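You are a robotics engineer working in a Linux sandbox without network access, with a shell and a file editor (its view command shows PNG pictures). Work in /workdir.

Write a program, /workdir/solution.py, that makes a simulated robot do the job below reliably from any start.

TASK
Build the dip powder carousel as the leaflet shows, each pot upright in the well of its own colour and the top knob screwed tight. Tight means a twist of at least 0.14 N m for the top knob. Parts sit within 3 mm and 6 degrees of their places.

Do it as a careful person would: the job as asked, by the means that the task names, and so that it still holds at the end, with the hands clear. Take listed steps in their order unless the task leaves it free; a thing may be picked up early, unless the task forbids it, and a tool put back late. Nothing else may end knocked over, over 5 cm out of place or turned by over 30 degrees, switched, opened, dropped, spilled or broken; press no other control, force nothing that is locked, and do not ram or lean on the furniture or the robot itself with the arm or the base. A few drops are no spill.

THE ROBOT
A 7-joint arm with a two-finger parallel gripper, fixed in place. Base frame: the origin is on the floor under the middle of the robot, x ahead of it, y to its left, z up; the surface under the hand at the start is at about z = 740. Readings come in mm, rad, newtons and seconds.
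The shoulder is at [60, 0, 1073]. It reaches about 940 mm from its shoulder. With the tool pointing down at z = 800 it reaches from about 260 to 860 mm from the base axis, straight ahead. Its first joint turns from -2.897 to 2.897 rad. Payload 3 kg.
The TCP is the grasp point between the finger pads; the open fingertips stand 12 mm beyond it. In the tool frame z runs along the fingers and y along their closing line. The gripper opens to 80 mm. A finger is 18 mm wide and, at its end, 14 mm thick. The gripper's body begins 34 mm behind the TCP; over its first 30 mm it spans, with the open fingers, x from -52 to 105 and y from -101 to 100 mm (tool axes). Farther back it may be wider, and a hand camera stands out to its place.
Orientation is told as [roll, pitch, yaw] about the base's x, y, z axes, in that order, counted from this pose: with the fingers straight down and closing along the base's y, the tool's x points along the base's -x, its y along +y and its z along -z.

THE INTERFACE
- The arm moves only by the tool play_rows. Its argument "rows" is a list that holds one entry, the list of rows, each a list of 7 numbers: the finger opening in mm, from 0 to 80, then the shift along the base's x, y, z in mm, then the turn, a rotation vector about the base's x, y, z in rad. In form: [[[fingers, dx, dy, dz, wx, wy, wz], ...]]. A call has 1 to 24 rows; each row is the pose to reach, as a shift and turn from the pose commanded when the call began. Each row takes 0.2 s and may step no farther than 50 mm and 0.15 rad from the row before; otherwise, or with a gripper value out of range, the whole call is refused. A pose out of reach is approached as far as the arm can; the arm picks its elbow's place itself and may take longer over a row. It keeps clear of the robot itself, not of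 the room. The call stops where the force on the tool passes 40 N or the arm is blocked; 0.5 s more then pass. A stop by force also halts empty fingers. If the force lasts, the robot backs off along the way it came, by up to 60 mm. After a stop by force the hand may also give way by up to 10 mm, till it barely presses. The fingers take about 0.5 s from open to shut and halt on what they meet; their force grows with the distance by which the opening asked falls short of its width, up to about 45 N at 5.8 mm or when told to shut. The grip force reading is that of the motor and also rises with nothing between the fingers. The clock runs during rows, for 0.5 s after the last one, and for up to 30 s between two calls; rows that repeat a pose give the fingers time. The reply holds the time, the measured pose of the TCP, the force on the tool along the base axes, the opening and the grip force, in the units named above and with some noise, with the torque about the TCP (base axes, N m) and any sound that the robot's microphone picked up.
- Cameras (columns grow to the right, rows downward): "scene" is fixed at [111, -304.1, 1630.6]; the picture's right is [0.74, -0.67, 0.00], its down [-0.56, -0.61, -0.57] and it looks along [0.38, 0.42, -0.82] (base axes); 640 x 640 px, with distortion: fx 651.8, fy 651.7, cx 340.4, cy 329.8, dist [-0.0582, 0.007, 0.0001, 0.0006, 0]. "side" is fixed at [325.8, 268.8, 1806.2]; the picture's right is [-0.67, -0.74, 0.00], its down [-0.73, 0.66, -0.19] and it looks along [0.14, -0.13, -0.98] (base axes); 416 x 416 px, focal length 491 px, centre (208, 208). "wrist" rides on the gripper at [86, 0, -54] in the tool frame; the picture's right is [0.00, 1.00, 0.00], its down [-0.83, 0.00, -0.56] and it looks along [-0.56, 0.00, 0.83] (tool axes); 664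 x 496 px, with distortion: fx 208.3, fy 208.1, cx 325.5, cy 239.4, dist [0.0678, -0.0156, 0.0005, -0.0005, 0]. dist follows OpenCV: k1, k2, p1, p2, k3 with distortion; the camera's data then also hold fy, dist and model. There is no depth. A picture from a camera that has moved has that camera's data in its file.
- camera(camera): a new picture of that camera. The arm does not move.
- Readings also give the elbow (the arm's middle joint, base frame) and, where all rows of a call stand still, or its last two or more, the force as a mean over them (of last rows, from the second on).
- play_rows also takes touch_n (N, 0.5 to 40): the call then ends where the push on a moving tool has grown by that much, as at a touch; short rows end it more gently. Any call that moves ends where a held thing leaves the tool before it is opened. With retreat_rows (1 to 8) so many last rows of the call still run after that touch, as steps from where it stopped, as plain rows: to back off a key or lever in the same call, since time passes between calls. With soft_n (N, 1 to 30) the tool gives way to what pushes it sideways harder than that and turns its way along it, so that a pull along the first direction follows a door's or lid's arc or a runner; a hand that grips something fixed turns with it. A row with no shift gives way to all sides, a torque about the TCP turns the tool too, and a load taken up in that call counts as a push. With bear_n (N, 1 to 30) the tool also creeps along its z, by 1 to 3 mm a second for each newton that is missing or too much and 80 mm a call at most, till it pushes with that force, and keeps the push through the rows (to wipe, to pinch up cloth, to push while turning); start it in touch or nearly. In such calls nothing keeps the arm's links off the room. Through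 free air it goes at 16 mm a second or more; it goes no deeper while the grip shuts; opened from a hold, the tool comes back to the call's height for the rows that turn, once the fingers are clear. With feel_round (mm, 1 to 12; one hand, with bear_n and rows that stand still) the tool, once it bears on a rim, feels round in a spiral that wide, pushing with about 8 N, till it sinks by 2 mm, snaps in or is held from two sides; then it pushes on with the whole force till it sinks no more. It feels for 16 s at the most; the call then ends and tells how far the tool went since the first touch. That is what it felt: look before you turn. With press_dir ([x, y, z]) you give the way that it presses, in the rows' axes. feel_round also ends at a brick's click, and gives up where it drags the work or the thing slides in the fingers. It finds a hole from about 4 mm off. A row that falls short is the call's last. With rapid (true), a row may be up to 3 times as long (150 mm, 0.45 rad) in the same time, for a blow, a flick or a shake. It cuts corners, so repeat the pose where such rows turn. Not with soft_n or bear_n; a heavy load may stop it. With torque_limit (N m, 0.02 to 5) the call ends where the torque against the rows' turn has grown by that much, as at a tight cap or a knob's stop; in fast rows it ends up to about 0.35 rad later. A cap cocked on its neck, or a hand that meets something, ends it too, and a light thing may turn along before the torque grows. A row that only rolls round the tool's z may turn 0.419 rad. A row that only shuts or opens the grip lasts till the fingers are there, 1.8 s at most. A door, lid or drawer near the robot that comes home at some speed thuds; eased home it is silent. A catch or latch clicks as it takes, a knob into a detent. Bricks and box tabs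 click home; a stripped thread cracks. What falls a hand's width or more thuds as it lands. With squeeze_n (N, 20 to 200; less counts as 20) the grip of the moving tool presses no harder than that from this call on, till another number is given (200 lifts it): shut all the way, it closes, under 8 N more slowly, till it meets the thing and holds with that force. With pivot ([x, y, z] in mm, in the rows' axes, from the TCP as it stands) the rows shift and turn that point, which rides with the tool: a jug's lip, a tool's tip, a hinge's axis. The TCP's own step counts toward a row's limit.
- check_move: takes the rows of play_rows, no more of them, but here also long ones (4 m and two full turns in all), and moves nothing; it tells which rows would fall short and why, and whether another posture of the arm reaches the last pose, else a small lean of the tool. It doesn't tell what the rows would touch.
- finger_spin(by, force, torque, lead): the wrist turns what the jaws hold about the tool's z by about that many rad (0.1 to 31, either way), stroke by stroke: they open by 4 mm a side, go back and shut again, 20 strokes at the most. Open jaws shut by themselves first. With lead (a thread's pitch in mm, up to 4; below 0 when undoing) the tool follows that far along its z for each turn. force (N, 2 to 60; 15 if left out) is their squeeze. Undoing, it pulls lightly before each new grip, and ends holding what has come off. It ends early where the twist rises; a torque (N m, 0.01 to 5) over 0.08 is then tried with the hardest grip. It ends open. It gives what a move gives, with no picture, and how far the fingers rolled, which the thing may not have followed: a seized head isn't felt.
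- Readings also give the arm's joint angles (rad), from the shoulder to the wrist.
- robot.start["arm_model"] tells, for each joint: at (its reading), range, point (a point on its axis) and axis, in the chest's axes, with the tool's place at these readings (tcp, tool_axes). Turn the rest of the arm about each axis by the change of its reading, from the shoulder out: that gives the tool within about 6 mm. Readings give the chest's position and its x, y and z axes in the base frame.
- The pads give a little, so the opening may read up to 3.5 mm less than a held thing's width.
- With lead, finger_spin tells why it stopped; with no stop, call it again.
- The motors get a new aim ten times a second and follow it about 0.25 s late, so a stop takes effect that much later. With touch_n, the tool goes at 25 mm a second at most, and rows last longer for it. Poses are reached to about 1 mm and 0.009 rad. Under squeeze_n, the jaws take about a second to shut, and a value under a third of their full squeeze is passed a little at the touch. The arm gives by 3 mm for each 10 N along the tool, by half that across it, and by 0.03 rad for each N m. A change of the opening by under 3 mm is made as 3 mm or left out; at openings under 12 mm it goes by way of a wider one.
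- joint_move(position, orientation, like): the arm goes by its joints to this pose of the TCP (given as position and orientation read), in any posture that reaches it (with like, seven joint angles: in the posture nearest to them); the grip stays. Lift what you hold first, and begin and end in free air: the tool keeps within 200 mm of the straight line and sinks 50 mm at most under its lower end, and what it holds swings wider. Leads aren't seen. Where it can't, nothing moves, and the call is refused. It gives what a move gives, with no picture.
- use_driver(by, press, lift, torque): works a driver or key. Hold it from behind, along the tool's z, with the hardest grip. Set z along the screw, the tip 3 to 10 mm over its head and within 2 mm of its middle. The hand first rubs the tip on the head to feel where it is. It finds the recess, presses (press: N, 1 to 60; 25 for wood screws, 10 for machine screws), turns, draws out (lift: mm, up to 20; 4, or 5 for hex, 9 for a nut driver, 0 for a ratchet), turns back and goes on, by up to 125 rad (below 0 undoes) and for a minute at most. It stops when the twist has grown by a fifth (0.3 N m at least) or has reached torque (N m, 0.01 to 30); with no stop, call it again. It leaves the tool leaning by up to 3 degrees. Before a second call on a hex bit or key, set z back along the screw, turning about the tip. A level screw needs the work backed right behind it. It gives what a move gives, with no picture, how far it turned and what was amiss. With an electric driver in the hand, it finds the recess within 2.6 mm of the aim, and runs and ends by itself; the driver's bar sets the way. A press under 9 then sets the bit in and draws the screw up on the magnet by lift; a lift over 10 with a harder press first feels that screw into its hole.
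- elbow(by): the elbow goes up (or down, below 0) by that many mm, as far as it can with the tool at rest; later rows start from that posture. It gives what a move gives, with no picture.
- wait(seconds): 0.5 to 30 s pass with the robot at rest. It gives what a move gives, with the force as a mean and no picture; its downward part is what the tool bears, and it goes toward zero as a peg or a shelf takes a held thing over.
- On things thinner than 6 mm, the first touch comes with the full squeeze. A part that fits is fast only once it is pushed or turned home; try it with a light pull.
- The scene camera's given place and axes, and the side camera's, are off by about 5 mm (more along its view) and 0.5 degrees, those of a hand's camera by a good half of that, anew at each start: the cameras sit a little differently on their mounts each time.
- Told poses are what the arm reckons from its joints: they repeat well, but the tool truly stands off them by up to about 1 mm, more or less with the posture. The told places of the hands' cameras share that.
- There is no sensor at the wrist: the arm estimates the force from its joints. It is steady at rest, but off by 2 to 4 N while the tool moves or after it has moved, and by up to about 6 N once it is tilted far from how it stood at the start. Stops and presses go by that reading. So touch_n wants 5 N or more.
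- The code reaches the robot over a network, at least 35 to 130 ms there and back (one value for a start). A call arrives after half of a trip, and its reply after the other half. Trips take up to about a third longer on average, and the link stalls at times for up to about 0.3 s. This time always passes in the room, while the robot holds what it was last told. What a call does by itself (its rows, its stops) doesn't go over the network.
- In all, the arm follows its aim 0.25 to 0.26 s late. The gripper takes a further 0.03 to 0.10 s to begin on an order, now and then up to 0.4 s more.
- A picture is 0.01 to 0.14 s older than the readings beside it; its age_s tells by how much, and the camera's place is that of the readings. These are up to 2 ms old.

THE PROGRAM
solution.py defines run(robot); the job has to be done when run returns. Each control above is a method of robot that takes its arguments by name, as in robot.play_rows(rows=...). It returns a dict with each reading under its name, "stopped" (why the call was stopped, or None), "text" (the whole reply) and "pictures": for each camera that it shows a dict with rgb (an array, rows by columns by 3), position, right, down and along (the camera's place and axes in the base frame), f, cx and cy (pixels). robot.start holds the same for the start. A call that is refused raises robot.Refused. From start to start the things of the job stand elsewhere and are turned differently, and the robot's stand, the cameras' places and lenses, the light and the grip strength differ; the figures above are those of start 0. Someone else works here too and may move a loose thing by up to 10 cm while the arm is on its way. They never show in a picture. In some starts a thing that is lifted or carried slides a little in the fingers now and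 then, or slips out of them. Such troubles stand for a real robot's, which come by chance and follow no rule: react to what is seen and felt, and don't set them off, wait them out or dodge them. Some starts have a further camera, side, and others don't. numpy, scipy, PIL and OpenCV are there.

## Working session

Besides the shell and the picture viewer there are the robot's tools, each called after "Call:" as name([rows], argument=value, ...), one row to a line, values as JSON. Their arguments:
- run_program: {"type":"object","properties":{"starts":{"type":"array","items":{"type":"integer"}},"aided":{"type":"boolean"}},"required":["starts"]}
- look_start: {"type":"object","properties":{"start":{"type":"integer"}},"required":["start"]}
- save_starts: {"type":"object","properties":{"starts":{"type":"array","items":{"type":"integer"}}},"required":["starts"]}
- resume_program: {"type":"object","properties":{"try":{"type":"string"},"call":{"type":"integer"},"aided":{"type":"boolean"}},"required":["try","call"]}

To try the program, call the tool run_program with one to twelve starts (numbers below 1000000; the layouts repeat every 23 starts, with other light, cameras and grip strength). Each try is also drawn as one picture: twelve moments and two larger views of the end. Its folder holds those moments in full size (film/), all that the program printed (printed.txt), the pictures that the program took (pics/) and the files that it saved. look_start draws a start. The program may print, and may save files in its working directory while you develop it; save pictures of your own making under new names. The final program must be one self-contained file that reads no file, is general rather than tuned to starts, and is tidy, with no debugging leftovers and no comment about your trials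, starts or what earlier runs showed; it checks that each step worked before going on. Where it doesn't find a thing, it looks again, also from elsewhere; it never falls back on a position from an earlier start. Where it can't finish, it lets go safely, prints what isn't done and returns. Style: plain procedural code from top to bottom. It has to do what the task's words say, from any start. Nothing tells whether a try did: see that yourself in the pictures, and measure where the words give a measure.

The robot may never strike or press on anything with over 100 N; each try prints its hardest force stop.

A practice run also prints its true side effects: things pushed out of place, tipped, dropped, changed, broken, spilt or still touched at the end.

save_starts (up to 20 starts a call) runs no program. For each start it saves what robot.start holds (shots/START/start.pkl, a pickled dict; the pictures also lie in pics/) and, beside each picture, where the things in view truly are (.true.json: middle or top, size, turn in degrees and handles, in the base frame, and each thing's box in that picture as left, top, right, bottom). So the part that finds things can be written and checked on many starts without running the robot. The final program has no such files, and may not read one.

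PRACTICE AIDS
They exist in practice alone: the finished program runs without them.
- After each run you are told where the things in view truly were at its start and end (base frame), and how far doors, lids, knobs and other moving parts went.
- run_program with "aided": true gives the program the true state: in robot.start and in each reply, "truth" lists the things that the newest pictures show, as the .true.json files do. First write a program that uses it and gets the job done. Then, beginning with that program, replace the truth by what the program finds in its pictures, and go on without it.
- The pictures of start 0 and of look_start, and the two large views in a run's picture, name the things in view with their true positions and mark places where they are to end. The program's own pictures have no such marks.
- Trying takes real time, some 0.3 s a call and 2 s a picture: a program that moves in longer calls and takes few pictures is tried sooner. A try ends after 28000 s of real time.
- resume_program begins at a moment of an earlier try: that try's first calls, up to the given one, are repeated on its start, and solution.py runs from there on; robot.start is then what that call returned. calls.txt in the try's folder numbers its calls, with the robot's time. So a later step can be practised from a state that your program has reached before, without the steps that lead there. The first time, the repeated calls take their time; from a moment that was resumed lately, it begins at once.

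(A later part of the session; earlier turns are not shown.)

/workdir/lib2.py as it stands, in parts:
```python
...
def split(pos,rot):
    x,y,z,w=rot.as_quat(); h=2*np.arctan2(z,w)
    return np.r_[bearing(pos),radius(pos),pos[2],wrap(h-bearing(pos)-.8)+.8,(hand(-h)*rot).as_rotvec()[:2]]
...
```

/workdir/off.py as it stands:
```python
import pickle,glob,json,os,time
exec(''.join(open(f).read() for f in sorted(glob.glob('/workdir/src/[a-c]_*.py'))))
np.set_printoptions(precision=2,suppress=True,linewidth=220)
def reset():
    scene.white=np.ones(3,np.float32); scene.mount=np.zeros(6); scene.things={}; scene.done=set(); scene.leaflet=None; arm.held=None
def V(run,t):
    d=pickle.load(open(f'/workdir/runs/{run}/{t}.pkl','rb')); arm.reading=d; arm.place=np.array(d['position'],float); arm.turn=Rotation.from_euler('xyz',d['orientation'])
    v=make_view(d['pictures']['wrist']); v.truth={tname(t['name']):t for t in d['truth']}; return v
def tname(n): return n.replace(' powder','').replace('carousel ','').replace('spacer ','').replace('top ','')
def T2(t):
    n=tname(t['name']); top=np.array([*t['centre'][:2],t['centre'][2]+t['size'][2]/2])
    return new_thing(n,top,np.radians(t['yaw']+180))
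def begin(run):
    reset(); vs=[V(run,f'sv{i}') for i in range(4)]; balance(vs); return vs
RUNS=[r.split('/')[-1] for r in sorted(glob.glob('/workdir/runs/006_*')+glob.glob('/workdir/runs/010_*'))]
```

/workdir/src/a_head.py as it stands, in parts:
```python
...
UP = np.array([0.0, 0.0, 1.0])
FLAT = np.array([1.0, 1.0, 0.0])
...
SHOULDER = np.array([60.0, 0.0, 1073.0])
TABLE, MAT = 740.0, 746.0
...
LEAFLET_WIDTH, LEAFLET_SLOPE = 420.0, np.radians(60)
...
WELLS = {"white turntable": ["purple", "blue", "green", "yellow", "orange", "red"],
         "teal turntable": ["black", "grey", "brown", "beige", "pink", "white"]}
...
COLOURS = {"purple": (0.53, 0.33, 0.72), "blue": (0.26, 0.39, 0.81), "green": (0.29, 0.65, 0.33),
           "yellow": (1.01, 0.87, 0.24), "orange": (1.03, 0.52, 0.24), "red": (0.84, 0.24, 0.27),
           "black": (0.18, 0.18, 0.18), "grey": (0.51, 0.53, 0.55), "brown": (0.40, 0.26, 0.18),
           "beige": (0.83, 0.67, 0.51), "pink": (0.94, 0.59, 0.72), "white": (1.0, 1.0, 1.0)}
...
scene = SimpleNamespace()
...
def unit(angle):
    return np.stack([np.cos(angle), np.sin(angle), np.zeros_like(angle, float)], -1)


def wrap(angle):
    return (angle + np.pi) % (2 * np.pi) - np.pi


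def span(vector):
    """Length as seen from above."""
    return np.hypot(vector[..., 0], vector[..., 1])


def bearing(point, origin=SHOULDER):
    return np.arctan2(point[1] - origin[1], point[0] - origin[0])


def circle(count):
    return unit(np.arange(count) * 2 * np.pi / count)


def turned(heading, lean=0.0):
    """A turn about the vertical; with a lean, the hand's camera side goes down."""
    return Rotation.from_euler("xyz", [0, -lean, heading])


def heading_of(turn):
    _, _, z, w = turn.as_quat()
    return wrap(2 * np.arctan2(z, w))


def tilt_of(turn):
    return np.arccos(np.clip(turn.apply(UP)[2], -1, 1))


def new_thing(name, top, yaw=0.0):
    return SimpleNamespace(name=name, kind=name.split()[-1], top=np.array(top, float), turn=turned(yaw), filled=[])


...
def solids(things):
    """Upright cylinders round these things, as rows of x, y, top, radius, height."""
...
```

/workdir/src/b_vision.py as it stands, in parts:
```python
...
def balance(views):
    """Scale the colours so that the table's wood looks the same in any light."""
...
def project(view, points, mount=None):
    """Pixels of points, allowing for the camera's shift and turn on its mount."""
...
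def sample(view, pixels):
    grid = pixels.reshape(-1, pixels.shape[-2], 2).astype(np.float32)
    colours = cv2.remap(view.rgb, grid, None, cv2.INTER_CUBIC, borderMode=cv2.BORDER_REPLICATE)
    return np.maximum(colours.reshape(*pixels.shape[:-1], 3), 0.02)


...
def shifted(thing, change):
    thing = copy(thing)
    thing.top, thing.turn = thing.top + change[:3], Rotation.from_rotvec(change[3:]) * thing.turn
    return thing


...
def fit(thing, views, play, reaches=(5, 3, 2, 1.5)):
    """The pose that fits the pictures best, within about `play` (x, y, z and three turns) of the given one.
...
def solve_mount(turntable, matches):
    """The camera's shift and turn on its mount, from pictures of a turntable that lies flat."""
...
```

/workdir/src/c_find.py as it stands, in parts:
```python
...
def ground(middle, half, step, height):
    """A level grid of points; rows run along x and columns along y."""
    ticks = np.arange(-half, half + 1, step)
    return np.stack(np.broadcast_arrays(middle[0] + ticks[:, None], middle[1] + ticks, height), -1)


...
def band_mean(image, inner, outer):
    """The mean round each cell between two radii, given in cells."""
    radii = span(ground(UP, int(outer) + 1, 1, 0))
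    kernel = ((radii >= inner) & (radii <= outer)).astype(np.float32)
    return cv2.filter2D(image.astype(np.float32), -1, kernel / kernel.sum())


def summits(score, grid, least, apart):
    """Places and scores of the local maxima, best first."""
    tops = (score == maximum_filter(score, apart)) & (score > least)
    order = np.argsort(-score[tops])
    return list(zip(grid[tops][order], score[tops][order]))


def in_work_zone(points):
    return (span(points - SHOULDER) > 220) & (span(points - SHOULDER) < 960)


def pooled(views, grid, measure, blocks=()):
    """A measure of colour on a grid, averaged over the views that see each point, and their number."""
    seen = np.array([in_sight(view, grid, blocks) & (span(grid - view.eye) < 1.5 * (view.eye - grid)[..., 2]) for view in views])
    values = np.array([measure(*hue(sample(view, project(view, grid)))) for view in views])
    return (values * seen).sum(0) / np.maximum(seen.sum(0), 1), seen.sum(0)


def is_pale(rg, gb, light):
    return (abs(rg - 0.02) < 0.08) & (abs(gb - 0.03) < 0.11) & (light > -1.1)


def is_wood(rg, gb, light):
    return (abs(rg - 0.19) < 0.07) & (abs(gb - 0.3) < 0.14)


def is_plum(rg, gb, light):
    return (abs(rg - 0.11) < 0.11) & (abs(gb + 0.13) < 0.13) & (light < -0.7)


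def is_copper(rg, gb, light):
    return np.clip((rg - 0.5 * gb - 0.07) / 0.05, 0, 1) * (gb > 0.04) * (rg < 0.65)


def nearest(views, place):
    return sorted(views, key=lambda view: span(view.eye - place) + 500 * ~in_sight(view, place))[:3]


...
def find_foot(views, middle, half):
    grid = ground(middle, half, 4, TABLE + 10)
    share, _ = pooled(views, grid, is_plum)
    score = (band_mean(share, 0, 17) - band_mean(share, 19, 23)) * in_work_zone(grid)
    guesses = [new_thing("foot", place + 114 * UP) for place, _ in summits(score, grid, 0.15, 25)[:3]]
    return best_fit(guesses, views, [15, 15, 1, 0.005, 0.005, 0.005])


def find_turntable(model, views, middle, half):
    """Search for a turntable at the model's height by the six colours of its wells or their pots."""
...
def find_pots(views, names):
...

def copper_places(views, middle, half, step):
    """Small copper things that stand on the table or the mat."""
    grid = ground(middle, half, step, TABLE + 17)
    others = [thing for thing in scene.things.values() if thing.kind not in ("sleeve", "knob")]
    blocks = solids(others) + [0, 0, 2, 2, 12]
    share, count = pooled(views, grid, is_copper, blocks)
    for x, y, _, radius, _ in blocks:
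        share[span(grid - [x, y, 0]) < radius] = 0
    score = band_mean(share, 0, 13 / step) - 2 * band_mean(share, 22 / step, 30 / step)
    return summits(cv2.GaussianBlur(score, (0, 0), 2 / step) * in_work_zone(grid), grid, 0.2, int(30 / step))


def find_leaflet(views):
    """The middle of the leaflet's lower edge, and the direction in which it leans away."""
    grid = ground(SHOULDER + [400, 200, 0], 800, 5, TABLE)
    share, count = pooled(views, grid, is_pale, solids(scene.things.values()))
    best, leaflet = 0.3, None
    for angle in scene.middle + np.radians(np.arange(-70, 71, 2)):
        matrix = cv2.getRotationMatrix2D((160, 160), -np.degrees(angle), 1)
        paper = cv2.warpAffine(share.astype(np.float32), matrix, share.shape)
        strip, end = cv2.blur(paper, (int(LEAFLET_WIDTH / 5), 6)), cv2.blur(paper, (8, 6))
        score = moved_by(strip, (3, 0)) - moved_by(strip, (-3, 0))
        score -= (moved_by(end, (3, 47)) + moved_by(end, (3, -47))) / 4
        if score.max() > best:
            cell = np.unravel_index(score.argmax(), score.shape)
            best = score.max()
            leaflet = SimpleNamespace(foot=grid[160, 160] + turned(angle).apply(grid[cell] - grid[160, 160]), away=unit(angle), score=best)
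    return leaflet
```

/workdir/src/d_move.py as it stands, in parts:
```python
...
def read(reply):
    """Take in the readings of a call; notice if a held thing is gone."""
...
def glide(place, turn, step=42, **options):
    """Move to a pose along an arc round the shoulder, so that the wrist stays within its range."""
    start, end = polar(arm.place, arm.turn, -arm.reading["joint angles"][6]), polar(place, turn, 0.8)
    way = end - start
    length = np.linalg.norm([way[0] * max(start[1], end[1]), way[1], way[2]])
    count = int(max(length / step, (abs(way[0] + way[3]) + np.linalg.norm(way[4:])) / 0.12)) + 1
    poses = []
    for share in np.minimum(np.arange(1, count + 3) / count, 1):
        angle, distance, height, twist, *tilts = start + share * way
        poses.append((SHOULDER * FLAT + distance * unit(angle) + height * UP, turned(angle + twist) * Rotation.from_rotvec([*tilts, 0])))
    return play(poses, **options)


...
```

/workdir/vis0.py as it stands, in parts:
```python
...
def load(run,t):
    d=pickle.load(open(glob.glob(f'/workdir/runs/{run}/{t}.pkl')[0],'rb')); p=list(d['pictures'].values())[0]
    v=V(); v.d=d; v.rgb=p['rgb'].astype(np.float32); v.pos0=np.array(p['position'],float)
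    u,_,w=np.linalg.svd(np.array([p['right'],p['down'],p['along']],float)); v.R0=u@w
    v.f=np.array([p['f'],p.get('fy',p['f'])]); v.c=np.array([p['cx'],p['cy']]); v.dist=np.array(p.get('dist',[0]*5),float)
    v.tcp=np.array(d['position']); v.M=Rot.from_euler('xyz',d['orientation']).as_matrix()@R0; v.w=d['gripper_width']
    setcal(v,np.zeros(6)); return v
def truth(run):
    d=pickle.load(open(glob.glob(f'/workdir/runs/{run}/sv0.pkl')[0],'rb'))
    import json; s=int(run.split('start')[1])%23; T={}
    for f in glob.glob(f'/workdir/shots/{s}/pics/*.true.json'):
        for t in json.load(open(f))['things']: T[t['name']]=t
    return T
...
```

Call:
run_program(starts=[46,47,50,52,54,55], aided=true)

```text
start 46: the program ran to its end; ended at 47 s after 37 calls; force stops 0; side effects: none; picture: runs/016_start46/film.png
truly, at the start (base frame, mm): carousel foot middle [535.0, 54.0, 802.0], turned -79.0 degrees; red powder pot middle [464.0, 275.0, 763.0], turned -90.0 degrees; orange powder pot middle [340.0, 211.0, 763.0], turned -90.0 degrees; yellow powder pot middle [526.0, 339.0, 763.0], turned -90.0 degrees; green powder pot middle [326.0, 430.0, 757.0], turned -1.0 degrees; blue powder pot middle [532.0, 171.0, 762.0], turned -1.0 degrees; purple powder pot middle [402.0, 275.0, 763.0], turned -90.0 degrees; white turntable middle [398.0, -166.0, 756.0], turned -85.0 degrees; white powder pot middle [402.0, 211.0, 763.0], turned -90.0 degrees; pink powder pot middle [526.0, 275.0, 763.0], turned -90.0 degrees; beige powder pot middle [340.0, 275.0, 763.0], turned -90.0 degrees; brown powder pot middle [464.0, 211.0, 763.0], turned -90.0 degrees; grey powder pot middle [518.0, 408.0, 757.0], turned -92.0 degrees; black powder pot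 middle [426.0, 387.0, 760.0], turned 148.0 degrees; teal turntable middle [585.0, -155.0, 756.0], turned -90.0 degrees; spacer sleeve middle [648.0, 229.0, 754.0], turned 51.0 degrees
truly, at the end (base frame, mm): carousel foot middle [535.0, 54.0, 802.0], turned -79.0 degrees; red powder pot middle [464.0, 275.0, 763.0], turned -90.0 degrees; orange powder pot middle [340.0, 211.0, 763.0], turned -90.0 degrees; yellow powder pot middle [526.0, 339.0, 763.0], turned -90.0 degrees; green powder pot middle [326.0, 430.0, 757.0], turned -1.0 degrees; blue powder pot middle [532.0, 171.0, 762.0], turned -1.0 degrees; purple powder pot middle [402.0, 275.0, 763.0], turned -90.0 degrees; white turntable middle [398.0, -166.0, 756.0], turned -85.0 degrees; white powder pot middle [402.0, 211.0, 763.0], turned -90.0 degrees; pink powder pot middle [526.0, 275.0, 763.0], turned -90.0 degrees; beige powder pot middle [340.0, 275.0, 763.0], turned -90.0 degrees; brown powder pot middle [464.0, 211.0, 763.0], turned -90.0 degrees; grey powder pot middle [518.0, 408.0, 757.0], turned -92.0 degrees; black powder pot middle [426.0, 387.0, 760.0], turned 148.0 degrees; teal turntable middle [585.0, -155.0, 756.0], turned -90.0 degrees; spacer sleeve middle [648.0, 229.0, 754.0], turned 51.0 degrees
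[0.691, -0.82, -1.192, 2.686, -0.894, 1.054, -1.641]

start 47: the program ran to its end; ended at 55 s after 41 calls; force stops 0; side effects: none; picture: runs/016_start47/film.png
truly, at the start (base frame, mm): carousel foot middle [560.0, 465.0, 802.0], turned -123.0 degrees; red powder pot middle [293.0, 576.0, 763.0], turned 113.0 degrees; orange powder pot middle [268.0, 425.0, 763.0], turned -45.0 degrees; yellow powder pot middle [148.0, 627.0, 757.0], turned -146.0 degrees; green powder pot middle [177.0, 515.0, 763.0], turned -45.0 degrees; blue powder pot middle [434.0, 547.0, 763.0], turned 122.0 degrees; purple powder pot middle [267.0, 514.0, 763.0], turned -45.0 degrees; white turntable middle [531.0, 235.0, 756.0], turned -46.0 degrees; white powder pot middle [347.0, 438.0, 761.0], turned -159.0 degrees; pink powder pot middle [354.0, 602.0, 763.0], turned -45.0 degrees; beige powder pot middle [223.0, 470.0, 763.0], turned -45.0 degrees; brown powder pot middle [339.0, 529.0, 763.0], turned -81.0 degrees; grey powder pot middle [205.0, 700.0, 757.0], turned 33.0 degrees; black powder pot middle [243.0, 615.0, 763.0], turned 51.0 degrees; teal turntable middle [702.0, 322.0, 756.0], turned -45.0 degrees; spacer sleeve middle [333.0, 706.0, 760.0], turned -139.0 degrees
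truly, at the end (base frame, mm): carousel foot middle [560.0, 465.0, 802.0], turned -123.0 degrees; red powder pot middle [293.0, 576.0, 763.0], turned 113.0 degrees; orange powder pot middle [268.0, 425.0, 763.0], turned -45.0 degrees; yellow powder pot middle [148.0, 627.0, 757.0], turned -146.0 degrees; green powder pot middle [177.0, 515.0, 763.0], turned -45.0 degrees; blue powder pot middle [434.0, 547.0, 763.0], turned 122.0 degrees; purple powder pot middle [267.0, 514.0, 763.0], turned -45.0 degrees; white turntable middle [531.0, 235.0, 756.0], turned -46.0 degrees; white powder pot middle [347.0, 438.0, 761.0], turned -159.0 degrees; pink powder pot middle [354.0, 602.0, 763.0], turned -45.0 degrees; beige powder pot middle [223.0, 470.0, 763.0], turned -45.0 degrees; brown powder pot middle [339.0, 529.0, 763.0], turned -81.0 degrees; grey powder pot middle [205.0, 700.0, 757.0], turned 33.0 degrees; black powder pot middle [243.0, 615.0, 763.0], turned 51.0 degrees; teal turntable middle [702.0, 322.0, 756.0], turned -45.0 degrees; spacer sleeve middle [333.0, 706.0, 760.0], turned -139.0 degrees
[0.037, 0.098, 0.428, 2.269, -0.056, 0.785, -2.264]

start 50: the program ran to its end; ended at 49 s after 37 calls; force stops 0; side effects: none; picture: runs/016_start50/film.png
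truly, at the start (base frame, mm): carousel foot middle [516.0, -9.0, 802.0], turned -173.0 degrees; red powder pot middle [464.0, 225.0, 763.0], turned -90.0 degrees; orange powder pot middle [344.0, 128.0, 763.0], turned 95.0 degrees; yellow powder pot middle [586.0, 394.0, 757.0], turned 74.0 degrees; green powder pot middle [402.0, 296.0, 763.0], turned -58.0 degrees; blue powder pot middle [526.0, 161.0, 763.0], turned -90.0 degrees; purple powder pot middle [402.0, 225.0, 763.0], turned -90.0 degrees; white turntable middle [392.0, -197.0, 756.0], turned -83.0 degrees; white powder pot middle [402.0, 161.0, 763.0], turned -90.0 degrees; pink powder pot middle [526.0, 225.0, 763.0], turned -90.0 degrees; beige powder pot middle [330.0, 187.0, 763.0], turned 177.0 degrees; brown powder pot middle [464.0, 161.0, 763.0], turned -90.0 degrees; grey powder pot middle [349.0, 381.0, 757.0], turned -80.0 degrees; black powder pot middle [464.0, 289.0, 763.0], turned -90.0 degrees; teal turntable middle [585.0, -205.0, 756.0], turned -90.0 degrees; spacer sleeve middle [600.0, 239.0, 760.0], turned 79.0 degrees
truly, at the end (base frame, mm): carousel foot middle [516.0, -9.0, 802.0], turned -173.0 degrees; red powder pot middle [464.0, 225.0, 763.0], turned -90.0 degrees; orange powder pot middle [344.0, 128.0, 763.0], turned 95.0 degrees; yellow powder pot middle [586.0, 394.0, 757.0], turned 74.0 degrees; green powder pot middle [402.0, 296.0, 763.0], turned -58.0 degrees; blue powder pot middle [526.0, 161.0, 763.0], turned -90.0 degrees; purple powder pot middle [402.0, 225.0, 763.0], turned -90.0 degrees; white turntable middle [392.0, -197.0, 756.0], turned -83.0 degrees; white powder pot middle [402.0, 161.0, 763.0], turned -90.0 degrees; pink powder pot middle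 [526.0, 225.0, 763.0], turned -90.0 degrees; beige powder pot middle [330.0, 187.0, 763.0], turned 177.0 degrees; brown powder pot middle [464.0, 161.0, 763.0], turned -90.0 degrees; grey powder pot middle [349.0, 381.0, 757.0], turned -80.0 degrees; black powder pot middle [464.0, 289.0, 763.0], turned -90.0 degrees; teal turntable middle [585.0, -205.0, 756.0], turned -90.0 degrees; spacer sleeve middle [600.0, 239.0, 760.0], turned 79.0 degrees
[0.696, -0.911, -1.251, 2.649, -0.977, 1.131, -1.585]

start 52: the program ran to its end; ended at 46 s after 37 calls; force stops 0; side effects: none; picture: runs/016_start52/film.png
truly, at the start (base frame, mm): carousel foot middle [380.0, 522.0, 802.0], turned -60.0 degrees; red powder pot middle [204.0, 664.0, 763.0], turned -45.0 degrees; orange powder pot middle [193.0, 494.0, 760.0], turned -21.0 degrees; yellow powder pot middle [16.0, 713.0, 757.0], turned -120.0 degrees; green powder pot middle [176.0, 839.0, 757.0], turned -149.0 degrees; blue powder pot middle [293.0, 663.0, 763.0], turned -45.0 degrees; purple powder pot middle [161.0, 620.0, 763.0], turned -45.0 degrees; white turntable middle [439.0, 319.0, 756.0], turned -45.0 degrees; white powder pot middle [206.0, 575.0, 763.0], turned -45.0 degrees; pink powder pot middle [248.0, 708.0, 763.0], turned -45.0 degrees; beige powder pot middle [117.0, 576.0, 763.0], turned -45.0 degrees; brown powder pot middle [250.0, 619.0, 763.0], turned -45.0 degrees; grey powder pot middle [115.0, 665.0, 763.0], turned -45.0 degrees; black powder pot middle [145.0, 755.0, 761.0], turned 4.0 degrees; teal turntable middle [596.0, 428.0, 756.0], turned -51.0 degrees; spacer sleeve middle [226.0, 756.0, 760.0], turned -135.0 degrees
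truly, at the end (base frame, mm): carousel foot middle [380.0, 522.0, 802.0], turned -60.0 degrees; red powder pot middle [204.0, 664.0, 763.0], turned -45.0 degrees; orange powder pot middle [193.0, 494.0, 760.0], turned -21.0 degrees; yellow powder pot middle [16.0, 713.0, 757.0], turned -120.0 degrees; green powder pot middle [176.0, 839.0, 757.0], turned -149.0 degrees; blue powder pot middle [293.0, 663.0, 763.0], turned -45.0 degrees; purple powder pot middle [161.0, 620.0, 763.0], turned -45.0 degrees; white turntable middle [439.0, 319.0, 756.0], turned -45.0 degrees; white powder pot middle [206.0, 575.0, 763.0], turned -45.0 degrees; pink powder pot middle [248.0, 708.0, 763.0], turned -45.0 degrees; beige powder pot middle [117.0, 576.0, 763.0], turned -45.0 degrees; brown powder pot middle [250.0, 619.0, 763.0], turned -45.0 degrees; grey powder pot middle [115.0, 665.0, 763.0], turned -45.0 degrees; black powder pot middle [145.0, 755.0, 761.0], turned 4.0 degrees; teal turntable middle [596.0, 428.0, 756.0], turned -51.0 degrees; spacer sleeve middle [226.0, 756.0, 760.0], turned -135.0 degrees
[0.675, 0.005, 0.024, 2.377, -0.002, 0.759, -2.299]

start 54: the program ran to its end; ended at 51 s after 41 calls; force stops 0; side effects: none; picture: runs/016_start54/film.png
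truly, at the start (base frame, mm): carousel foot middle [416.0, 488.0, 802.0], turned -57.0 degrees; red powder pot middle [248.0, 617.0, 763.0], turned -48.0 degrees; orange powder pot middle [199.0, 486.0, 763.0], turned -48.0 degrees; yellow powder pot middle [218.0, 808.0, 757.0], turned 153.0 degrees; green powder pot middle [145.0, 630.0, 763.0], turned -94.0 degrees; blue powder pot middle [337.0, 610.0, 763.0], turned -48.0 degrees; purple powder pot middle [202.0, 575.0, 763.0], turned -48.0 degrees; white turntable middle [502.0, 254.0, 756.0], turned -45.0 degrees; white powder pot middle [245.0, 528.0, 763.0], turned -48.0 degrees; pink powder pot middle [294.0, 658.0, 763.0], turned -48.0 degrees; beige powder pot middle [140.0, 532.0, 763.0], turned 96.0 degrees; brown powder pot middle [291.0, 569.0, 763.0], turned -48.0 degrees; grey powder pot middle [72.0, 704.0, 757.0], turned 7.0 degrees; black powder pot middle [164.0, 747.0, 757.0], turned 40.0 degrees; teal turntable middle [621.0, 397.0, 756.0], turned -48.0 degrees; spacer sleeve middle [303.0, 763.0, 760.0], turned -167.0 degrees
truly, at the end (base frame, mm): carousel foot middle [416.0, 488.0, 802.0], turned -57.0 degrees; red powder pot middle [248.0, 617.0, 763.0], turned -48.0 degrees; orange powder pot middle [199.0, 486.0, 763.0], turned -48.0 degrees; yellow powder pot middle [218.0, 808.0, 757.0], turned 153.0 degrees; green powder pot middle [145.0, 630.0, 763.0], turned -94.0 degrees; blue powder pot middle [337.0, 610.0, 763.0], turned -48.0 degrees; purple powder pot middle [202.0, 575.0, 763.0], turned -48.0 degrees; white turntable middle [502.0, 254.0, 756.0], turned -45.0 degrees; white powder pot middle [245.0, 528.0, 763.0], turned -48.0 degrees; pink powder pot middle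 [294.0, 658.0, 763.0], turned -48.0 degrees; beige powder pot middle [140.0, 532.0, 763.0], turned 96.0 degrees; brown powder pot middle [291.0, 569.0, 763.0], turned -48.0 degrees; grey powder pot middle [72.0, 704.0, 757.0], turned 7.0 degrees; black powder pot middle [164.0, 747.0, 757.0], turned 40.0 degrees; teal turntable middle [621.0, 397.0, 756.0], turned -48.0 degrees; spacer sleeve middle [303.0, 763.0, 760.0], turned -167.0 degrees
[0.258, 0.042, 0.264, 2.33, -0.014, 0.77, -2.288]

start 55: the program ran to its end; ended at 49 s after 41 calls; force stops 0; side effects: none; picture: runs/016_start55/film.png
truly, at the start (base frame, mm): carousel foot middle [460.0, 517.0, 802.0], turned -142.0 degrees; red powder pot middle [240.0, 629.0, 763.0], turned -45.0 degrees; orange powder pot middle [227.0, 463.0, 761.0], turned 41.0 degrees; yellow powder pot middle [165.0, 641.0, 763.0], turned 137.0 degrees; green powder pot middle [202.0, 838.0, 757.0], turned 79.0 degrees; blue powder pot middle [329.0, 627.0, 763.0], turned -45.0 degrees; purple powder pot middle [196.0, 585.0, 763.0], turned -45.0 degrees; white turntable middle [507.0, 251.0, 756.0], turned -59.0 degrees; white powder pot middle [241.0, 540.0, 763.0], turned -45.0 degrees; pink powder pot middle [284.0, 672.0, 763.0], turned -45.0 degrees; beige powder pot middle [161.0, 536.0, 763.0], turned 153.0 degrees; brown powder pot middle [285.0, 583.0, 763.0], turned -45.0 degrees; grey powder pot middle [64.0, 687.0, 757.0], turned 157.0 degrees; black powder pot middle [131.0, 726.0, 757.0], turned -70.0 degrees; teal turntable middle [629.0, 410.0, 756.0], turned -45.0 degrees; spacer sleeve middle [248.0, 738.0, 760.0], turned 37.0 degrees
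truly, at the end (base frame, mm): carousel foot middle [460.0, 517.0, 802.0], turned -142.0 degrees; red powder pot middle [240.0, 629.0, 763.0], turned -45.0 degrees; orange powder pot middle [227.0, 463.0, 761.0], turned 41.0 degrees; yellow powder pot middle [165.0, 641.0, 763.0], turned 137.0 degrees; green powder pot middle [202.0, 838.0, 757.0], turned 79.0 degrees; blue powder pot middle [329.0, 627.0, 763.0], turned -45.0 degrees; purple powder pot middle [196.0, 585.0, 763.0], turned -45.0 degrees; white turntable middle [507.0, 251.0, 756.0], turned -59.0 degrees; white powder pot middle [241.0, 540.0, 763.0], turned -45.0 degrees; pink powder pot middle [284.0, 672.0, 763.0], turned -45.0 degrees; beige powder pot middle [161.0, 536.0, 763.0], turned 153.0 degrees; brown powder pot middle [285.0, 583.0, 763.0], turned -45.0 degrees; grey powder pot middle [64.0, 687.0, 757.0], turned 157.0 degrees; black powder pot middle [131.0, 726.0, 757.0], turned -70.0 degrees; teal turntable middle [629.0, 410.0, 756.0], turned -45.0 degrees; spacer sleeve middle [248.0, 738.0, 760.0], turned 37.0 degrees
[0.325, 0.049, 0.187, 2.323, -0.009, 0.771, -2.292]
```

```bash
cd /workdir && cat >> off.py <<'EOF'
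def begin16(run):
    reset(); vs=[V(run,f'sv{i}') for i in range(14)]; balance(vs[:9])
    for v in vs[9:]: v.rgb/=scene.white
    scene.middle=(bearing(vs[1].tcp)+bearing(vs[2].tcp))/2
    T={}
    for v in vs: T.update(v.truth)
    return vs[:9],vs[9:],T
R16=[r.split('/')[-1] for r in sorted(glob.glob('/workdir/runs/016_*'))]
EOF
cat > t5.py <<'EOF'
from off import *
import sys
for run in ['016_start46','016_start47']:
    print([ (round(span(np.array(d['position'])-SHOULDER)),round(d['joint angles'][2],2),round(d['joint angles'][3],1)) for d in [pickle.load(open(f'runs/{run}/sv{i}.pkl','rb')) for i in range(14)]])
for run in R16:
    vs,cs,T=begin16(run); t0=time.time(); out=[]; mid=SHOULDER+450*unit(scene.middle)
    w=find_turntable(new_thing('white turntable',772*UP),vs,mid,600)
    fs=[fit(w,[v],[10,10,3,.01,.01,.1],(8,5,3,2,1.5)) for v in cs]; w.top[2]=772; w.turn=turned(heading_of(w.turn))
    scene.mount,e=solve_mount(w,[f.matches[0] for f in fs]); print(run,'cal',scene.mount*[1,1,1,57,57,57],round(e,2),np.array([f.support for f in fs]))
    for th in [find_foot(vs,mid,600)]+[find_turntable(new_thing(n,772*UP),vs,mid,600) for n in WELLS]:
        if th is None: out.append('MISS'); continue
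        scene.things[th.name]=th; t=T2(T[th.name]); out.append(f"{span(th.top-t.top):.1f}/{th.support:.2f}"+(f"/{np.degrees(wrap(heading_of(th.turn)-heading_of(t.turn))):.0f}" if th.kind!='foot' else ''))
    t1=time.time(); pots=find_pots(vs,[c+' pot' for c in COLOURS]); t2=time.time()
    for p in pots: scene.things[p.name]=p
    e=[(span(p.top-T2(T[p.name]).top),p.top[2]-T2(T[p.name]).top[2],np.degrees(tilt_of(p.turn))-T[p.name]['tilt'],p.support,p.gap) for p in pots if p.name in T]; e=np.array(e)
    cp=copper_places(vs,mid,600,2); t3=time.time(); lf=find_leaflet(vs)
    print(*out,len(pots),[c for c in COLOURS if c+' pot' not in scene.things],'max',abs(e).max(0)[[0,1,2,4]],'sup',e[:,3].min().round(2),'cu',[(round(span(p-T2(T['sleeve']).top)) if 'sleeve' in T else -1,round(float(s),2)) for p,s in cp[:4]],lf and (round((lf.foot-scene.things['foot'].top)@lf.away),round(np.degrees(bearing(lf.away,UP))),round(float(lf.score),2)),np.diff([t0,t1,t2,t3,time.time()]).round())
EOF
python t5.py
```

```text
[(382, -0.79, 2.5), (382, -0.62, 2.5), (383, -0.43, 2.5), (382, -0.22, 2.5), (592, -0.18, 1.9), (592, -0.36, 1.9), (592, -0.46, 1.9), (593, -0.62, 1.9), (592, -0.77, 1.9), (377, -0.67, 2.7), (376, -1.05, 2.8), (377, -1.11, 2.8), (377, -1.66, 2.7), (377, -1.19, 2.7)]
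[(573, 0.07, 1.9), (573, 0.28, 1.9), (573, 0.48, 1.9), (572, 0.68, 1.9), (730, 0.59, 1.2), (729, 0.5, 1.2), (729, 0.4, 1.2), (730, 0.3, 1.2), (730, 0.19, 1.2), (526, 0.11, 2.3), (527, 0.15, 2.3), (527, 0.25, 2.3), (526, 0.3, 2.3), (527, 0.43, 2.3)]
016_start46 cal [-3.25 -0.77  6.18 -0.05  0.32  0.34] 0.11 [1. 1. 1. 1. 1.]
0.6/0.97 1.2/1.00/0 1.6/0.78/0 12 [] max [5.51 1.49 3.41 0.17] sup 0.92 cu [(388, 0.87), (131, 0.81), (3, 0.69), (273, 0.31)] (182, -9, 0.77) [5. 4. 5. 1.]
016_start47 cal [-2.19  0.13  3.   -0.03  0.19  0.08] 0.15 [1. 1. 1. 1. 1.]
0.6/0.97 0.6/1.00/-0 1.7/0.78/-0 12 [] max [3.05 2.08 4.67 0.15] sup 0.94 cu [(67, 0.9), (7, 0.48), (186, 0.28), (448, 0.23)] (141, 43, 0.76) [5. 4. 5. 1.]
016_start50 cal [-1.19  0.2  -0.97 -0.22  0.05 -0.03] 0.16 [1. 1. 1. 1. 1.]
1.5/0.99 1.7/1.00/0 2.5/0.75/0 12 [] max [0.92 0.82 3.39 0.21] sup 0.92 cu [(61, 0.79), (627, 0.76), (468, 0.63), (608, 0.54)] (191, 7, 0.68) [5. 7. 5. 1.]
016_start52 cal [-2.47  0.11  2.61  0.24 -0.04  0.  ] 0.12 [1. 1. 1. 1. 1.]
1.0/0.92 0.6/1.00/0 1.3/0.80/-0 12 [] max [4.95 1.06 3.34 0.1 ] sup 0.96 cu [(95, 0.84), (7, 0.44), (619, 0.3), (265, 0.25)] (222, 40, 0.81) [5. 5. 5. 1.]
016_start54 cal [ 2.14  1.11  4.31  0.14  0.08 -0.02] 0.12 [1.   0.99 1.   1.   1.  ]
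0.9/0.91 1.7/0.86/-1 2.1/0.78/-0 12 [] max [1.14 0.81 5.61 0.1 ] sup 0.81 cu [(108, 0.82), (7, 0.48), (558, 0.28), (262, 0.27)] (222, 55, 0.73) [5. 5. 4. 1.]
016_start55 cal [-0.8  -1.45  4.08 -0.29  0.22  0.16] 0.17 [1.   1.   0.99 1.   1.  ]
1.1/0.91 1.4/1.00/-0 2.1/0.76/0 12 [] max [3.4  0.93 4.06 0.2 ] sup 0.84 cu [(138, 0.68), (4, 0.52), (293, 0.33), (464, 0.25)] (-733, 82, 0.72) [4. 4. 4. 1.]
```

```bash
cd /workdir && cat > t6.py <<'EOF'
from off import *
ims=[]
for run in ['016_start46','016_start50','016_start55']:
    vs,cs,T=begin16(run); mid=SHOULDER+450*unit(scene.middle); scene.things={n:T2(t) for n,t in T.items() if n not in('leaflet','jar board')}
    g=ground(mid,600,2,757); bl=solids([t for t in scene.things.values() if t.kind not in('sleeve','knob')])+[0,0,2,2,12]
    c=np.stack([pooled(vs,g,m,bl)[0] for m in (is_copper,is_pale,is_wood)],-1)*[1,.6,.5]
    rgb=np.stack([pooled(vs,g,lambda a,b,l,i=i:np.exp(l+[(2*a+b)/3,(b-a)/3,-(a+2*b)/3][i]))[0] for i in range(3)],-1)
    for p,s in copper_places(vs,mid,600,2)[:5]: q=((p-g[0,0])/2).astype(int); cv2.circle(rgb,(int(q[1]),int(q[0])),14,(1,0,0),1)
    ims.append(np.concatenate([rgb,c],0))
cv2.imwrite('tmp/a.png',(np.concatenate(ims,1)[...,::-1]*255).clip(0,255).astype(np.uint8))
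EOF
python t6.py
```

```text
(no output)
```

View /workdir/tmp/a.png

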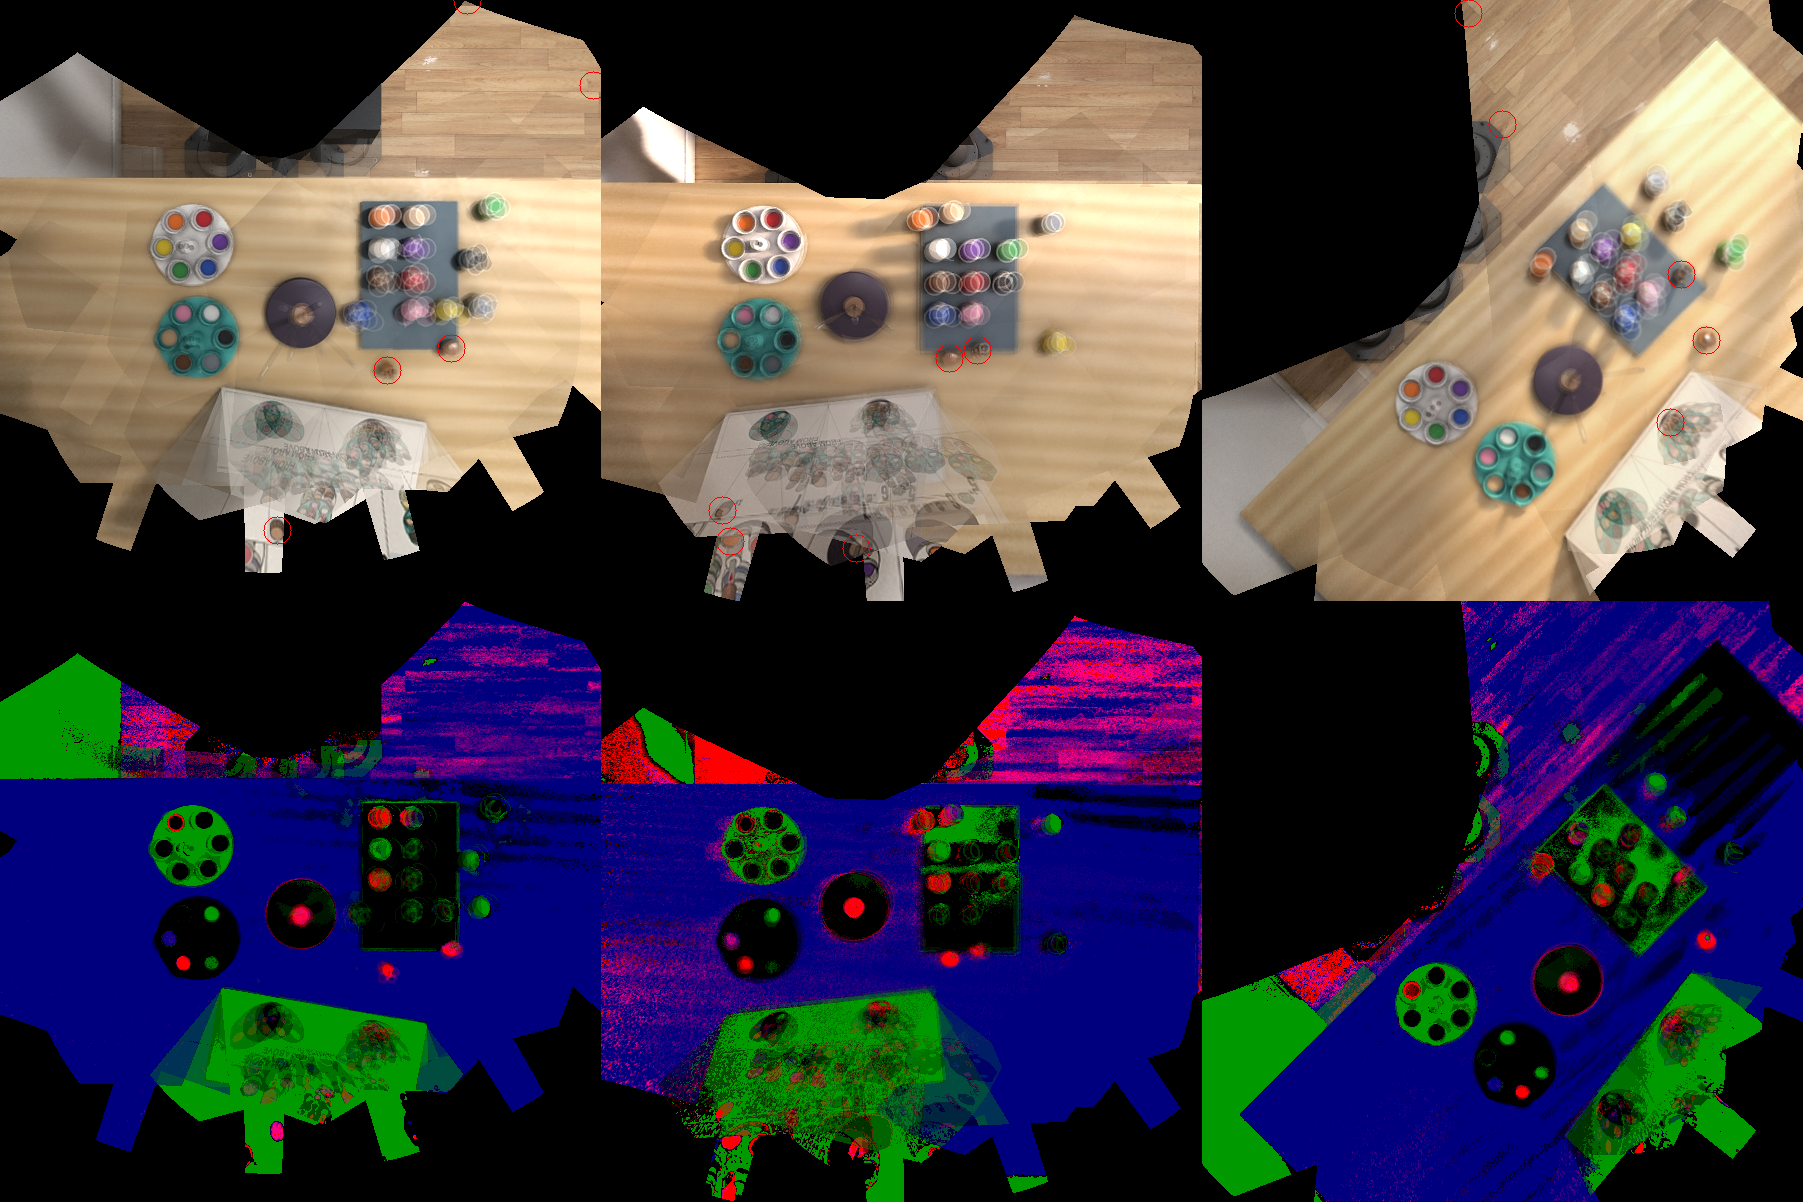

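```bash
cd /workdir && python - <<'EOF'
s=open('src/c_find.py').read()
a=s.index('def is_wood'); b=s.index('def is_plum'); s=s[:a]+s[b:]
s=s.replace("(abs(rg - 0.02) < 0.08) & (abs(gb - 0.03) < 0.11) & (light > -1.1)","(abs(rg - 0.03) < 0.1) & (abs(gb - 0.03) < 0.13) & (light > -1.2)")
s=s.replace("np.clip((rg - 0.5 * gb - 0.07) / 0.05, 0, 1) * (gb > 0.04) * (rg < 0.65)","np.clip((rg - 0.5 * gb - 0.06) / 0.1, 0, 1) * (gb > 0.04) * (rg < 0.65)")
a=s.index('def copper_places'); b=s.index('def find_leaflet')
s=s[:a]+'''def off_leaflet(points):
    """How far points lie in front of the leaflet or beside it."""
    offset = points - scene.leaflet.foot
    in_front = offset[..., 2] * np.cos(LEAFLET_SLOPE) - offset @ scene.leaflet.away * np.sin(LEAFLET_SLOPE)
    return np.maximum(in_front, abs(offset @ np.cross(UP, scene.leaflet.away)) - LEAFLET_WIDTH / 2 - 15)


def copper_places(views, middle, half):
    """Where small copper things stand on the table or the mat."""
    grid = ground(middle, half, 2, TABLE + 16)
    blocks = solids(thing for thing in scene.things.values() if thing.kind not in ("sleeve", "knob")) + [0, 0, 2, 1, 12]
    share, count = pooled(views, grid, is_copper, blocks)
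    for x, y, _, radius, _ in blocks:
        share[span(grid - [x, y, 0]) < radius] = 0
    score = cv2.GaussianBlur(band_mean(share, 0, 7) - 1.3 * band_mean(share, 11, 15), (0, 0), 1.5)
    plain = in_work_zone(grid) & (off_leaflet(grid) > 20) & (count >= min(len(views), 2))
    return [(p,s) for p,s in summits(score * plain, grid, 0.15, 15)]


'''+s[b:]
s=s.replace("        if score.max() > best:","        score[ground(0 * UP, 800, 5, 0)[..., 0] + (grid[160, 160] - SHOULDER) @ unit(angle) < 450] = 0\n        if score.max() > best:")
open('src/c_find.py','w').write(s)
EOF
cat > t7.py <<'EOF'
from off import *
def setup(vs,T):
    scene.things={n:T2(t) for n,t in T.items() if n not in('leaflet','jar board')}; scene.leaflet=find_leaflet(vs)
for run in R16:
    vs,cs,T=begin16(run); setup(vs,T); mid=SHOULDER+450*unit(scene.middle); s=scene.things['sleeve']; lf=scene.leaflet
    cp=copper_places(vs,mid,600)
    print(run,round((lf.foot-scene.things['foot'].top)@lf.away),[(round(span(p-s.top)),round(float(c),2),round(max(fit(new_thing('sleeve',p*FLAT+z*UP),nearest(vs,p),[6,6,2,.01,.01,.01],(5,3,2,1.5)).support for z in (768,774)),2)) for p,c in cp[:4]])
for run in RUNS[8:]:
    vs=begin(run); scene.middle=bearing(vs[1].eye); cs=[V(run,f'turntablew_{i}') for i in range(3)]; T={}
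    for v in vs+cs: T.update(v.truth)
    w=T2(T['white turntable']); scene.mount,e=solve_mount(w,[fit(w,[v],[10,10,3,.01,.01,.1],(8,5,3,2,1.5)).matches[0] for v in cs])
    setup(vs,T); ss=[V(run,f'sleeve_{i}') for i in range(3)]; s=T2(ss[1].truth['sleeve']); o=[]
    for v in ss:
        cp=sorted(copper_places([v],s.top,30),key=lambda c:span(c[0]-s.top)); o.append((((cp[0][0]-s.top)@v.tool)[:2].round(),round(float(cp[0][1]),2)) if cp else None)
    f=fit(shifted(s,np.array([2,2,2,0,0,0])),ss[1:],[6,6,4,.01,.01,.01])
    print(run,s.top[2],*o,(f.top-s.top),round(f.support,2))
EOF
python t7.py
```

```text
016_start46 182 [(133, 0.61, np.float64(0.6)), (3, 0.57, np.float64(0.99))]
016_start47 135 [(67, 0.79, np.float64(0.42)), (8, 0.33, np.float64(1.0)), (452, 0.15, np.float64(0.38))]
016_start50 185 [(61, 0.78, np.float64(0.49)), (3, 0.45, np.float64(0.88)), (349, 0.31, np.float64(0.31)), (271, 0.24, np.float64(0.47))]
016_start52 222 [(92, 0.65, np.float64(0.3)), (9, 0.28, np.float64(0.99)), (279, 0.15, np.float64(0.42))]
016_start54 221 [(112, 0.6, np.float64(0.53)), (8, 0.32, np.float64(1.0)), (429, 0.22, np.float64(0.24)), (562, 0.19, np.float64(0.3))]
016_start55 190 [(140, 0.68, np.float64(0.42)), (2, 0.35, np.float64(0.95)), (290, 0.18, np.float64(0.4))]
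010_start23 768.0 (array([-5., -1.]), 0.54) (array([0., 0.]), 0.61) (array([0., 0.]), 0.6) [-1.33 -7.56 11.74] 0.72
010_start24 774.0 (array([-10.,  -2.]), 0.49) (array([-5., -1.]), 0.53) (array([-18.,  -0.]), 0.36) [-0.94 -2.72  3.55] 0.69
010_start25 768.0 (array([-1.,  0.]), 0.61) (array([ 4., -0.]), 0.53) (array([11.,  0.]), 0.71) [-2.42 -2.01  2.28] 0.75
010_start26 768.0 (array([-3., -2.]), 0.68) (array([-0., -3.]), 0.64) (array([ 7., -2.]), 0.72) [-0.29 -1.64  2.22] 0.67
010_start29 774.0 (array([-9., -1.]), 0.52) (array([-4., -2.]), 0.49) (array([ 0., -1.]), 0.53) [-1.67 -2.7   2.43] 0.64
010_start31 774.0 (array([-11.,  -1.]), 0.58) (array([-5., -3.]), 0.53) (array([ 4., -1.]), 0.54) [ 0.84 -2.56  2.99] 0.62
010_start32 774.0 (array([-11.,   0.]), 0.48) (array([-7., -1.]), 0.41) (array([-26.,   2.]), 0.36) [0.13 1.8  0.26] 0.84
010_start33 768.0 (array([-3., -0.]), 0.55) (array([-2.,  1.]), 0.64) (array([-2.,  1.]), 0.6) [-1.09 -1.94  4.22] 0.73
```

```bash
cd /workdir && cat > t8.py <<'EOF'
from off import *
rows=[[],[],[]]
for run in RUNS[8:]:
    vs=begin(run); scene.middle=bearing(vs[1].eye); cs=[V(run,f'turntablew_{i}') for i in range(3)]; T={}
    for v in vs+cs: T.update(v.truth)
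    w=T2(T['white turntable']); scene.mount,e=solve_mount(w,[fit(w,[v],[10,10,3,.01,.01,.1],(8,5,3,2,1.5)).matches[0] for v in cs])
    ss=[V(run,f'sleeve_{i}') for i in range(3)]; s=T2(ss[1].truth['sleeve'])
    for i,v in enumerate(ss):
        c=project(v,s.top-10*UP); k=[7,6,4][i]; g=(np.stack(np.meshgrid(np.arange(240),np.arange(260)),-1)-[120,130])/k+c
        im=(sample(v,g)*300).clip(0,255).astype(np.uint8)
        for r in (5.5,11):
            for p in (project(v,s.top+r*circle(12))-c)*k+[120,130]: cv2.circle(im,tuple(p.round().astype(int).tolist()),1,(0,255,0),-1)
        rows[i].append(im)
cv2.imwrite('tmp/a.png',np.concatenate([np.concatenate(r,1) for r in rows])[...,::-1])
EOF
python t8.py
```

```text
(no output)
```

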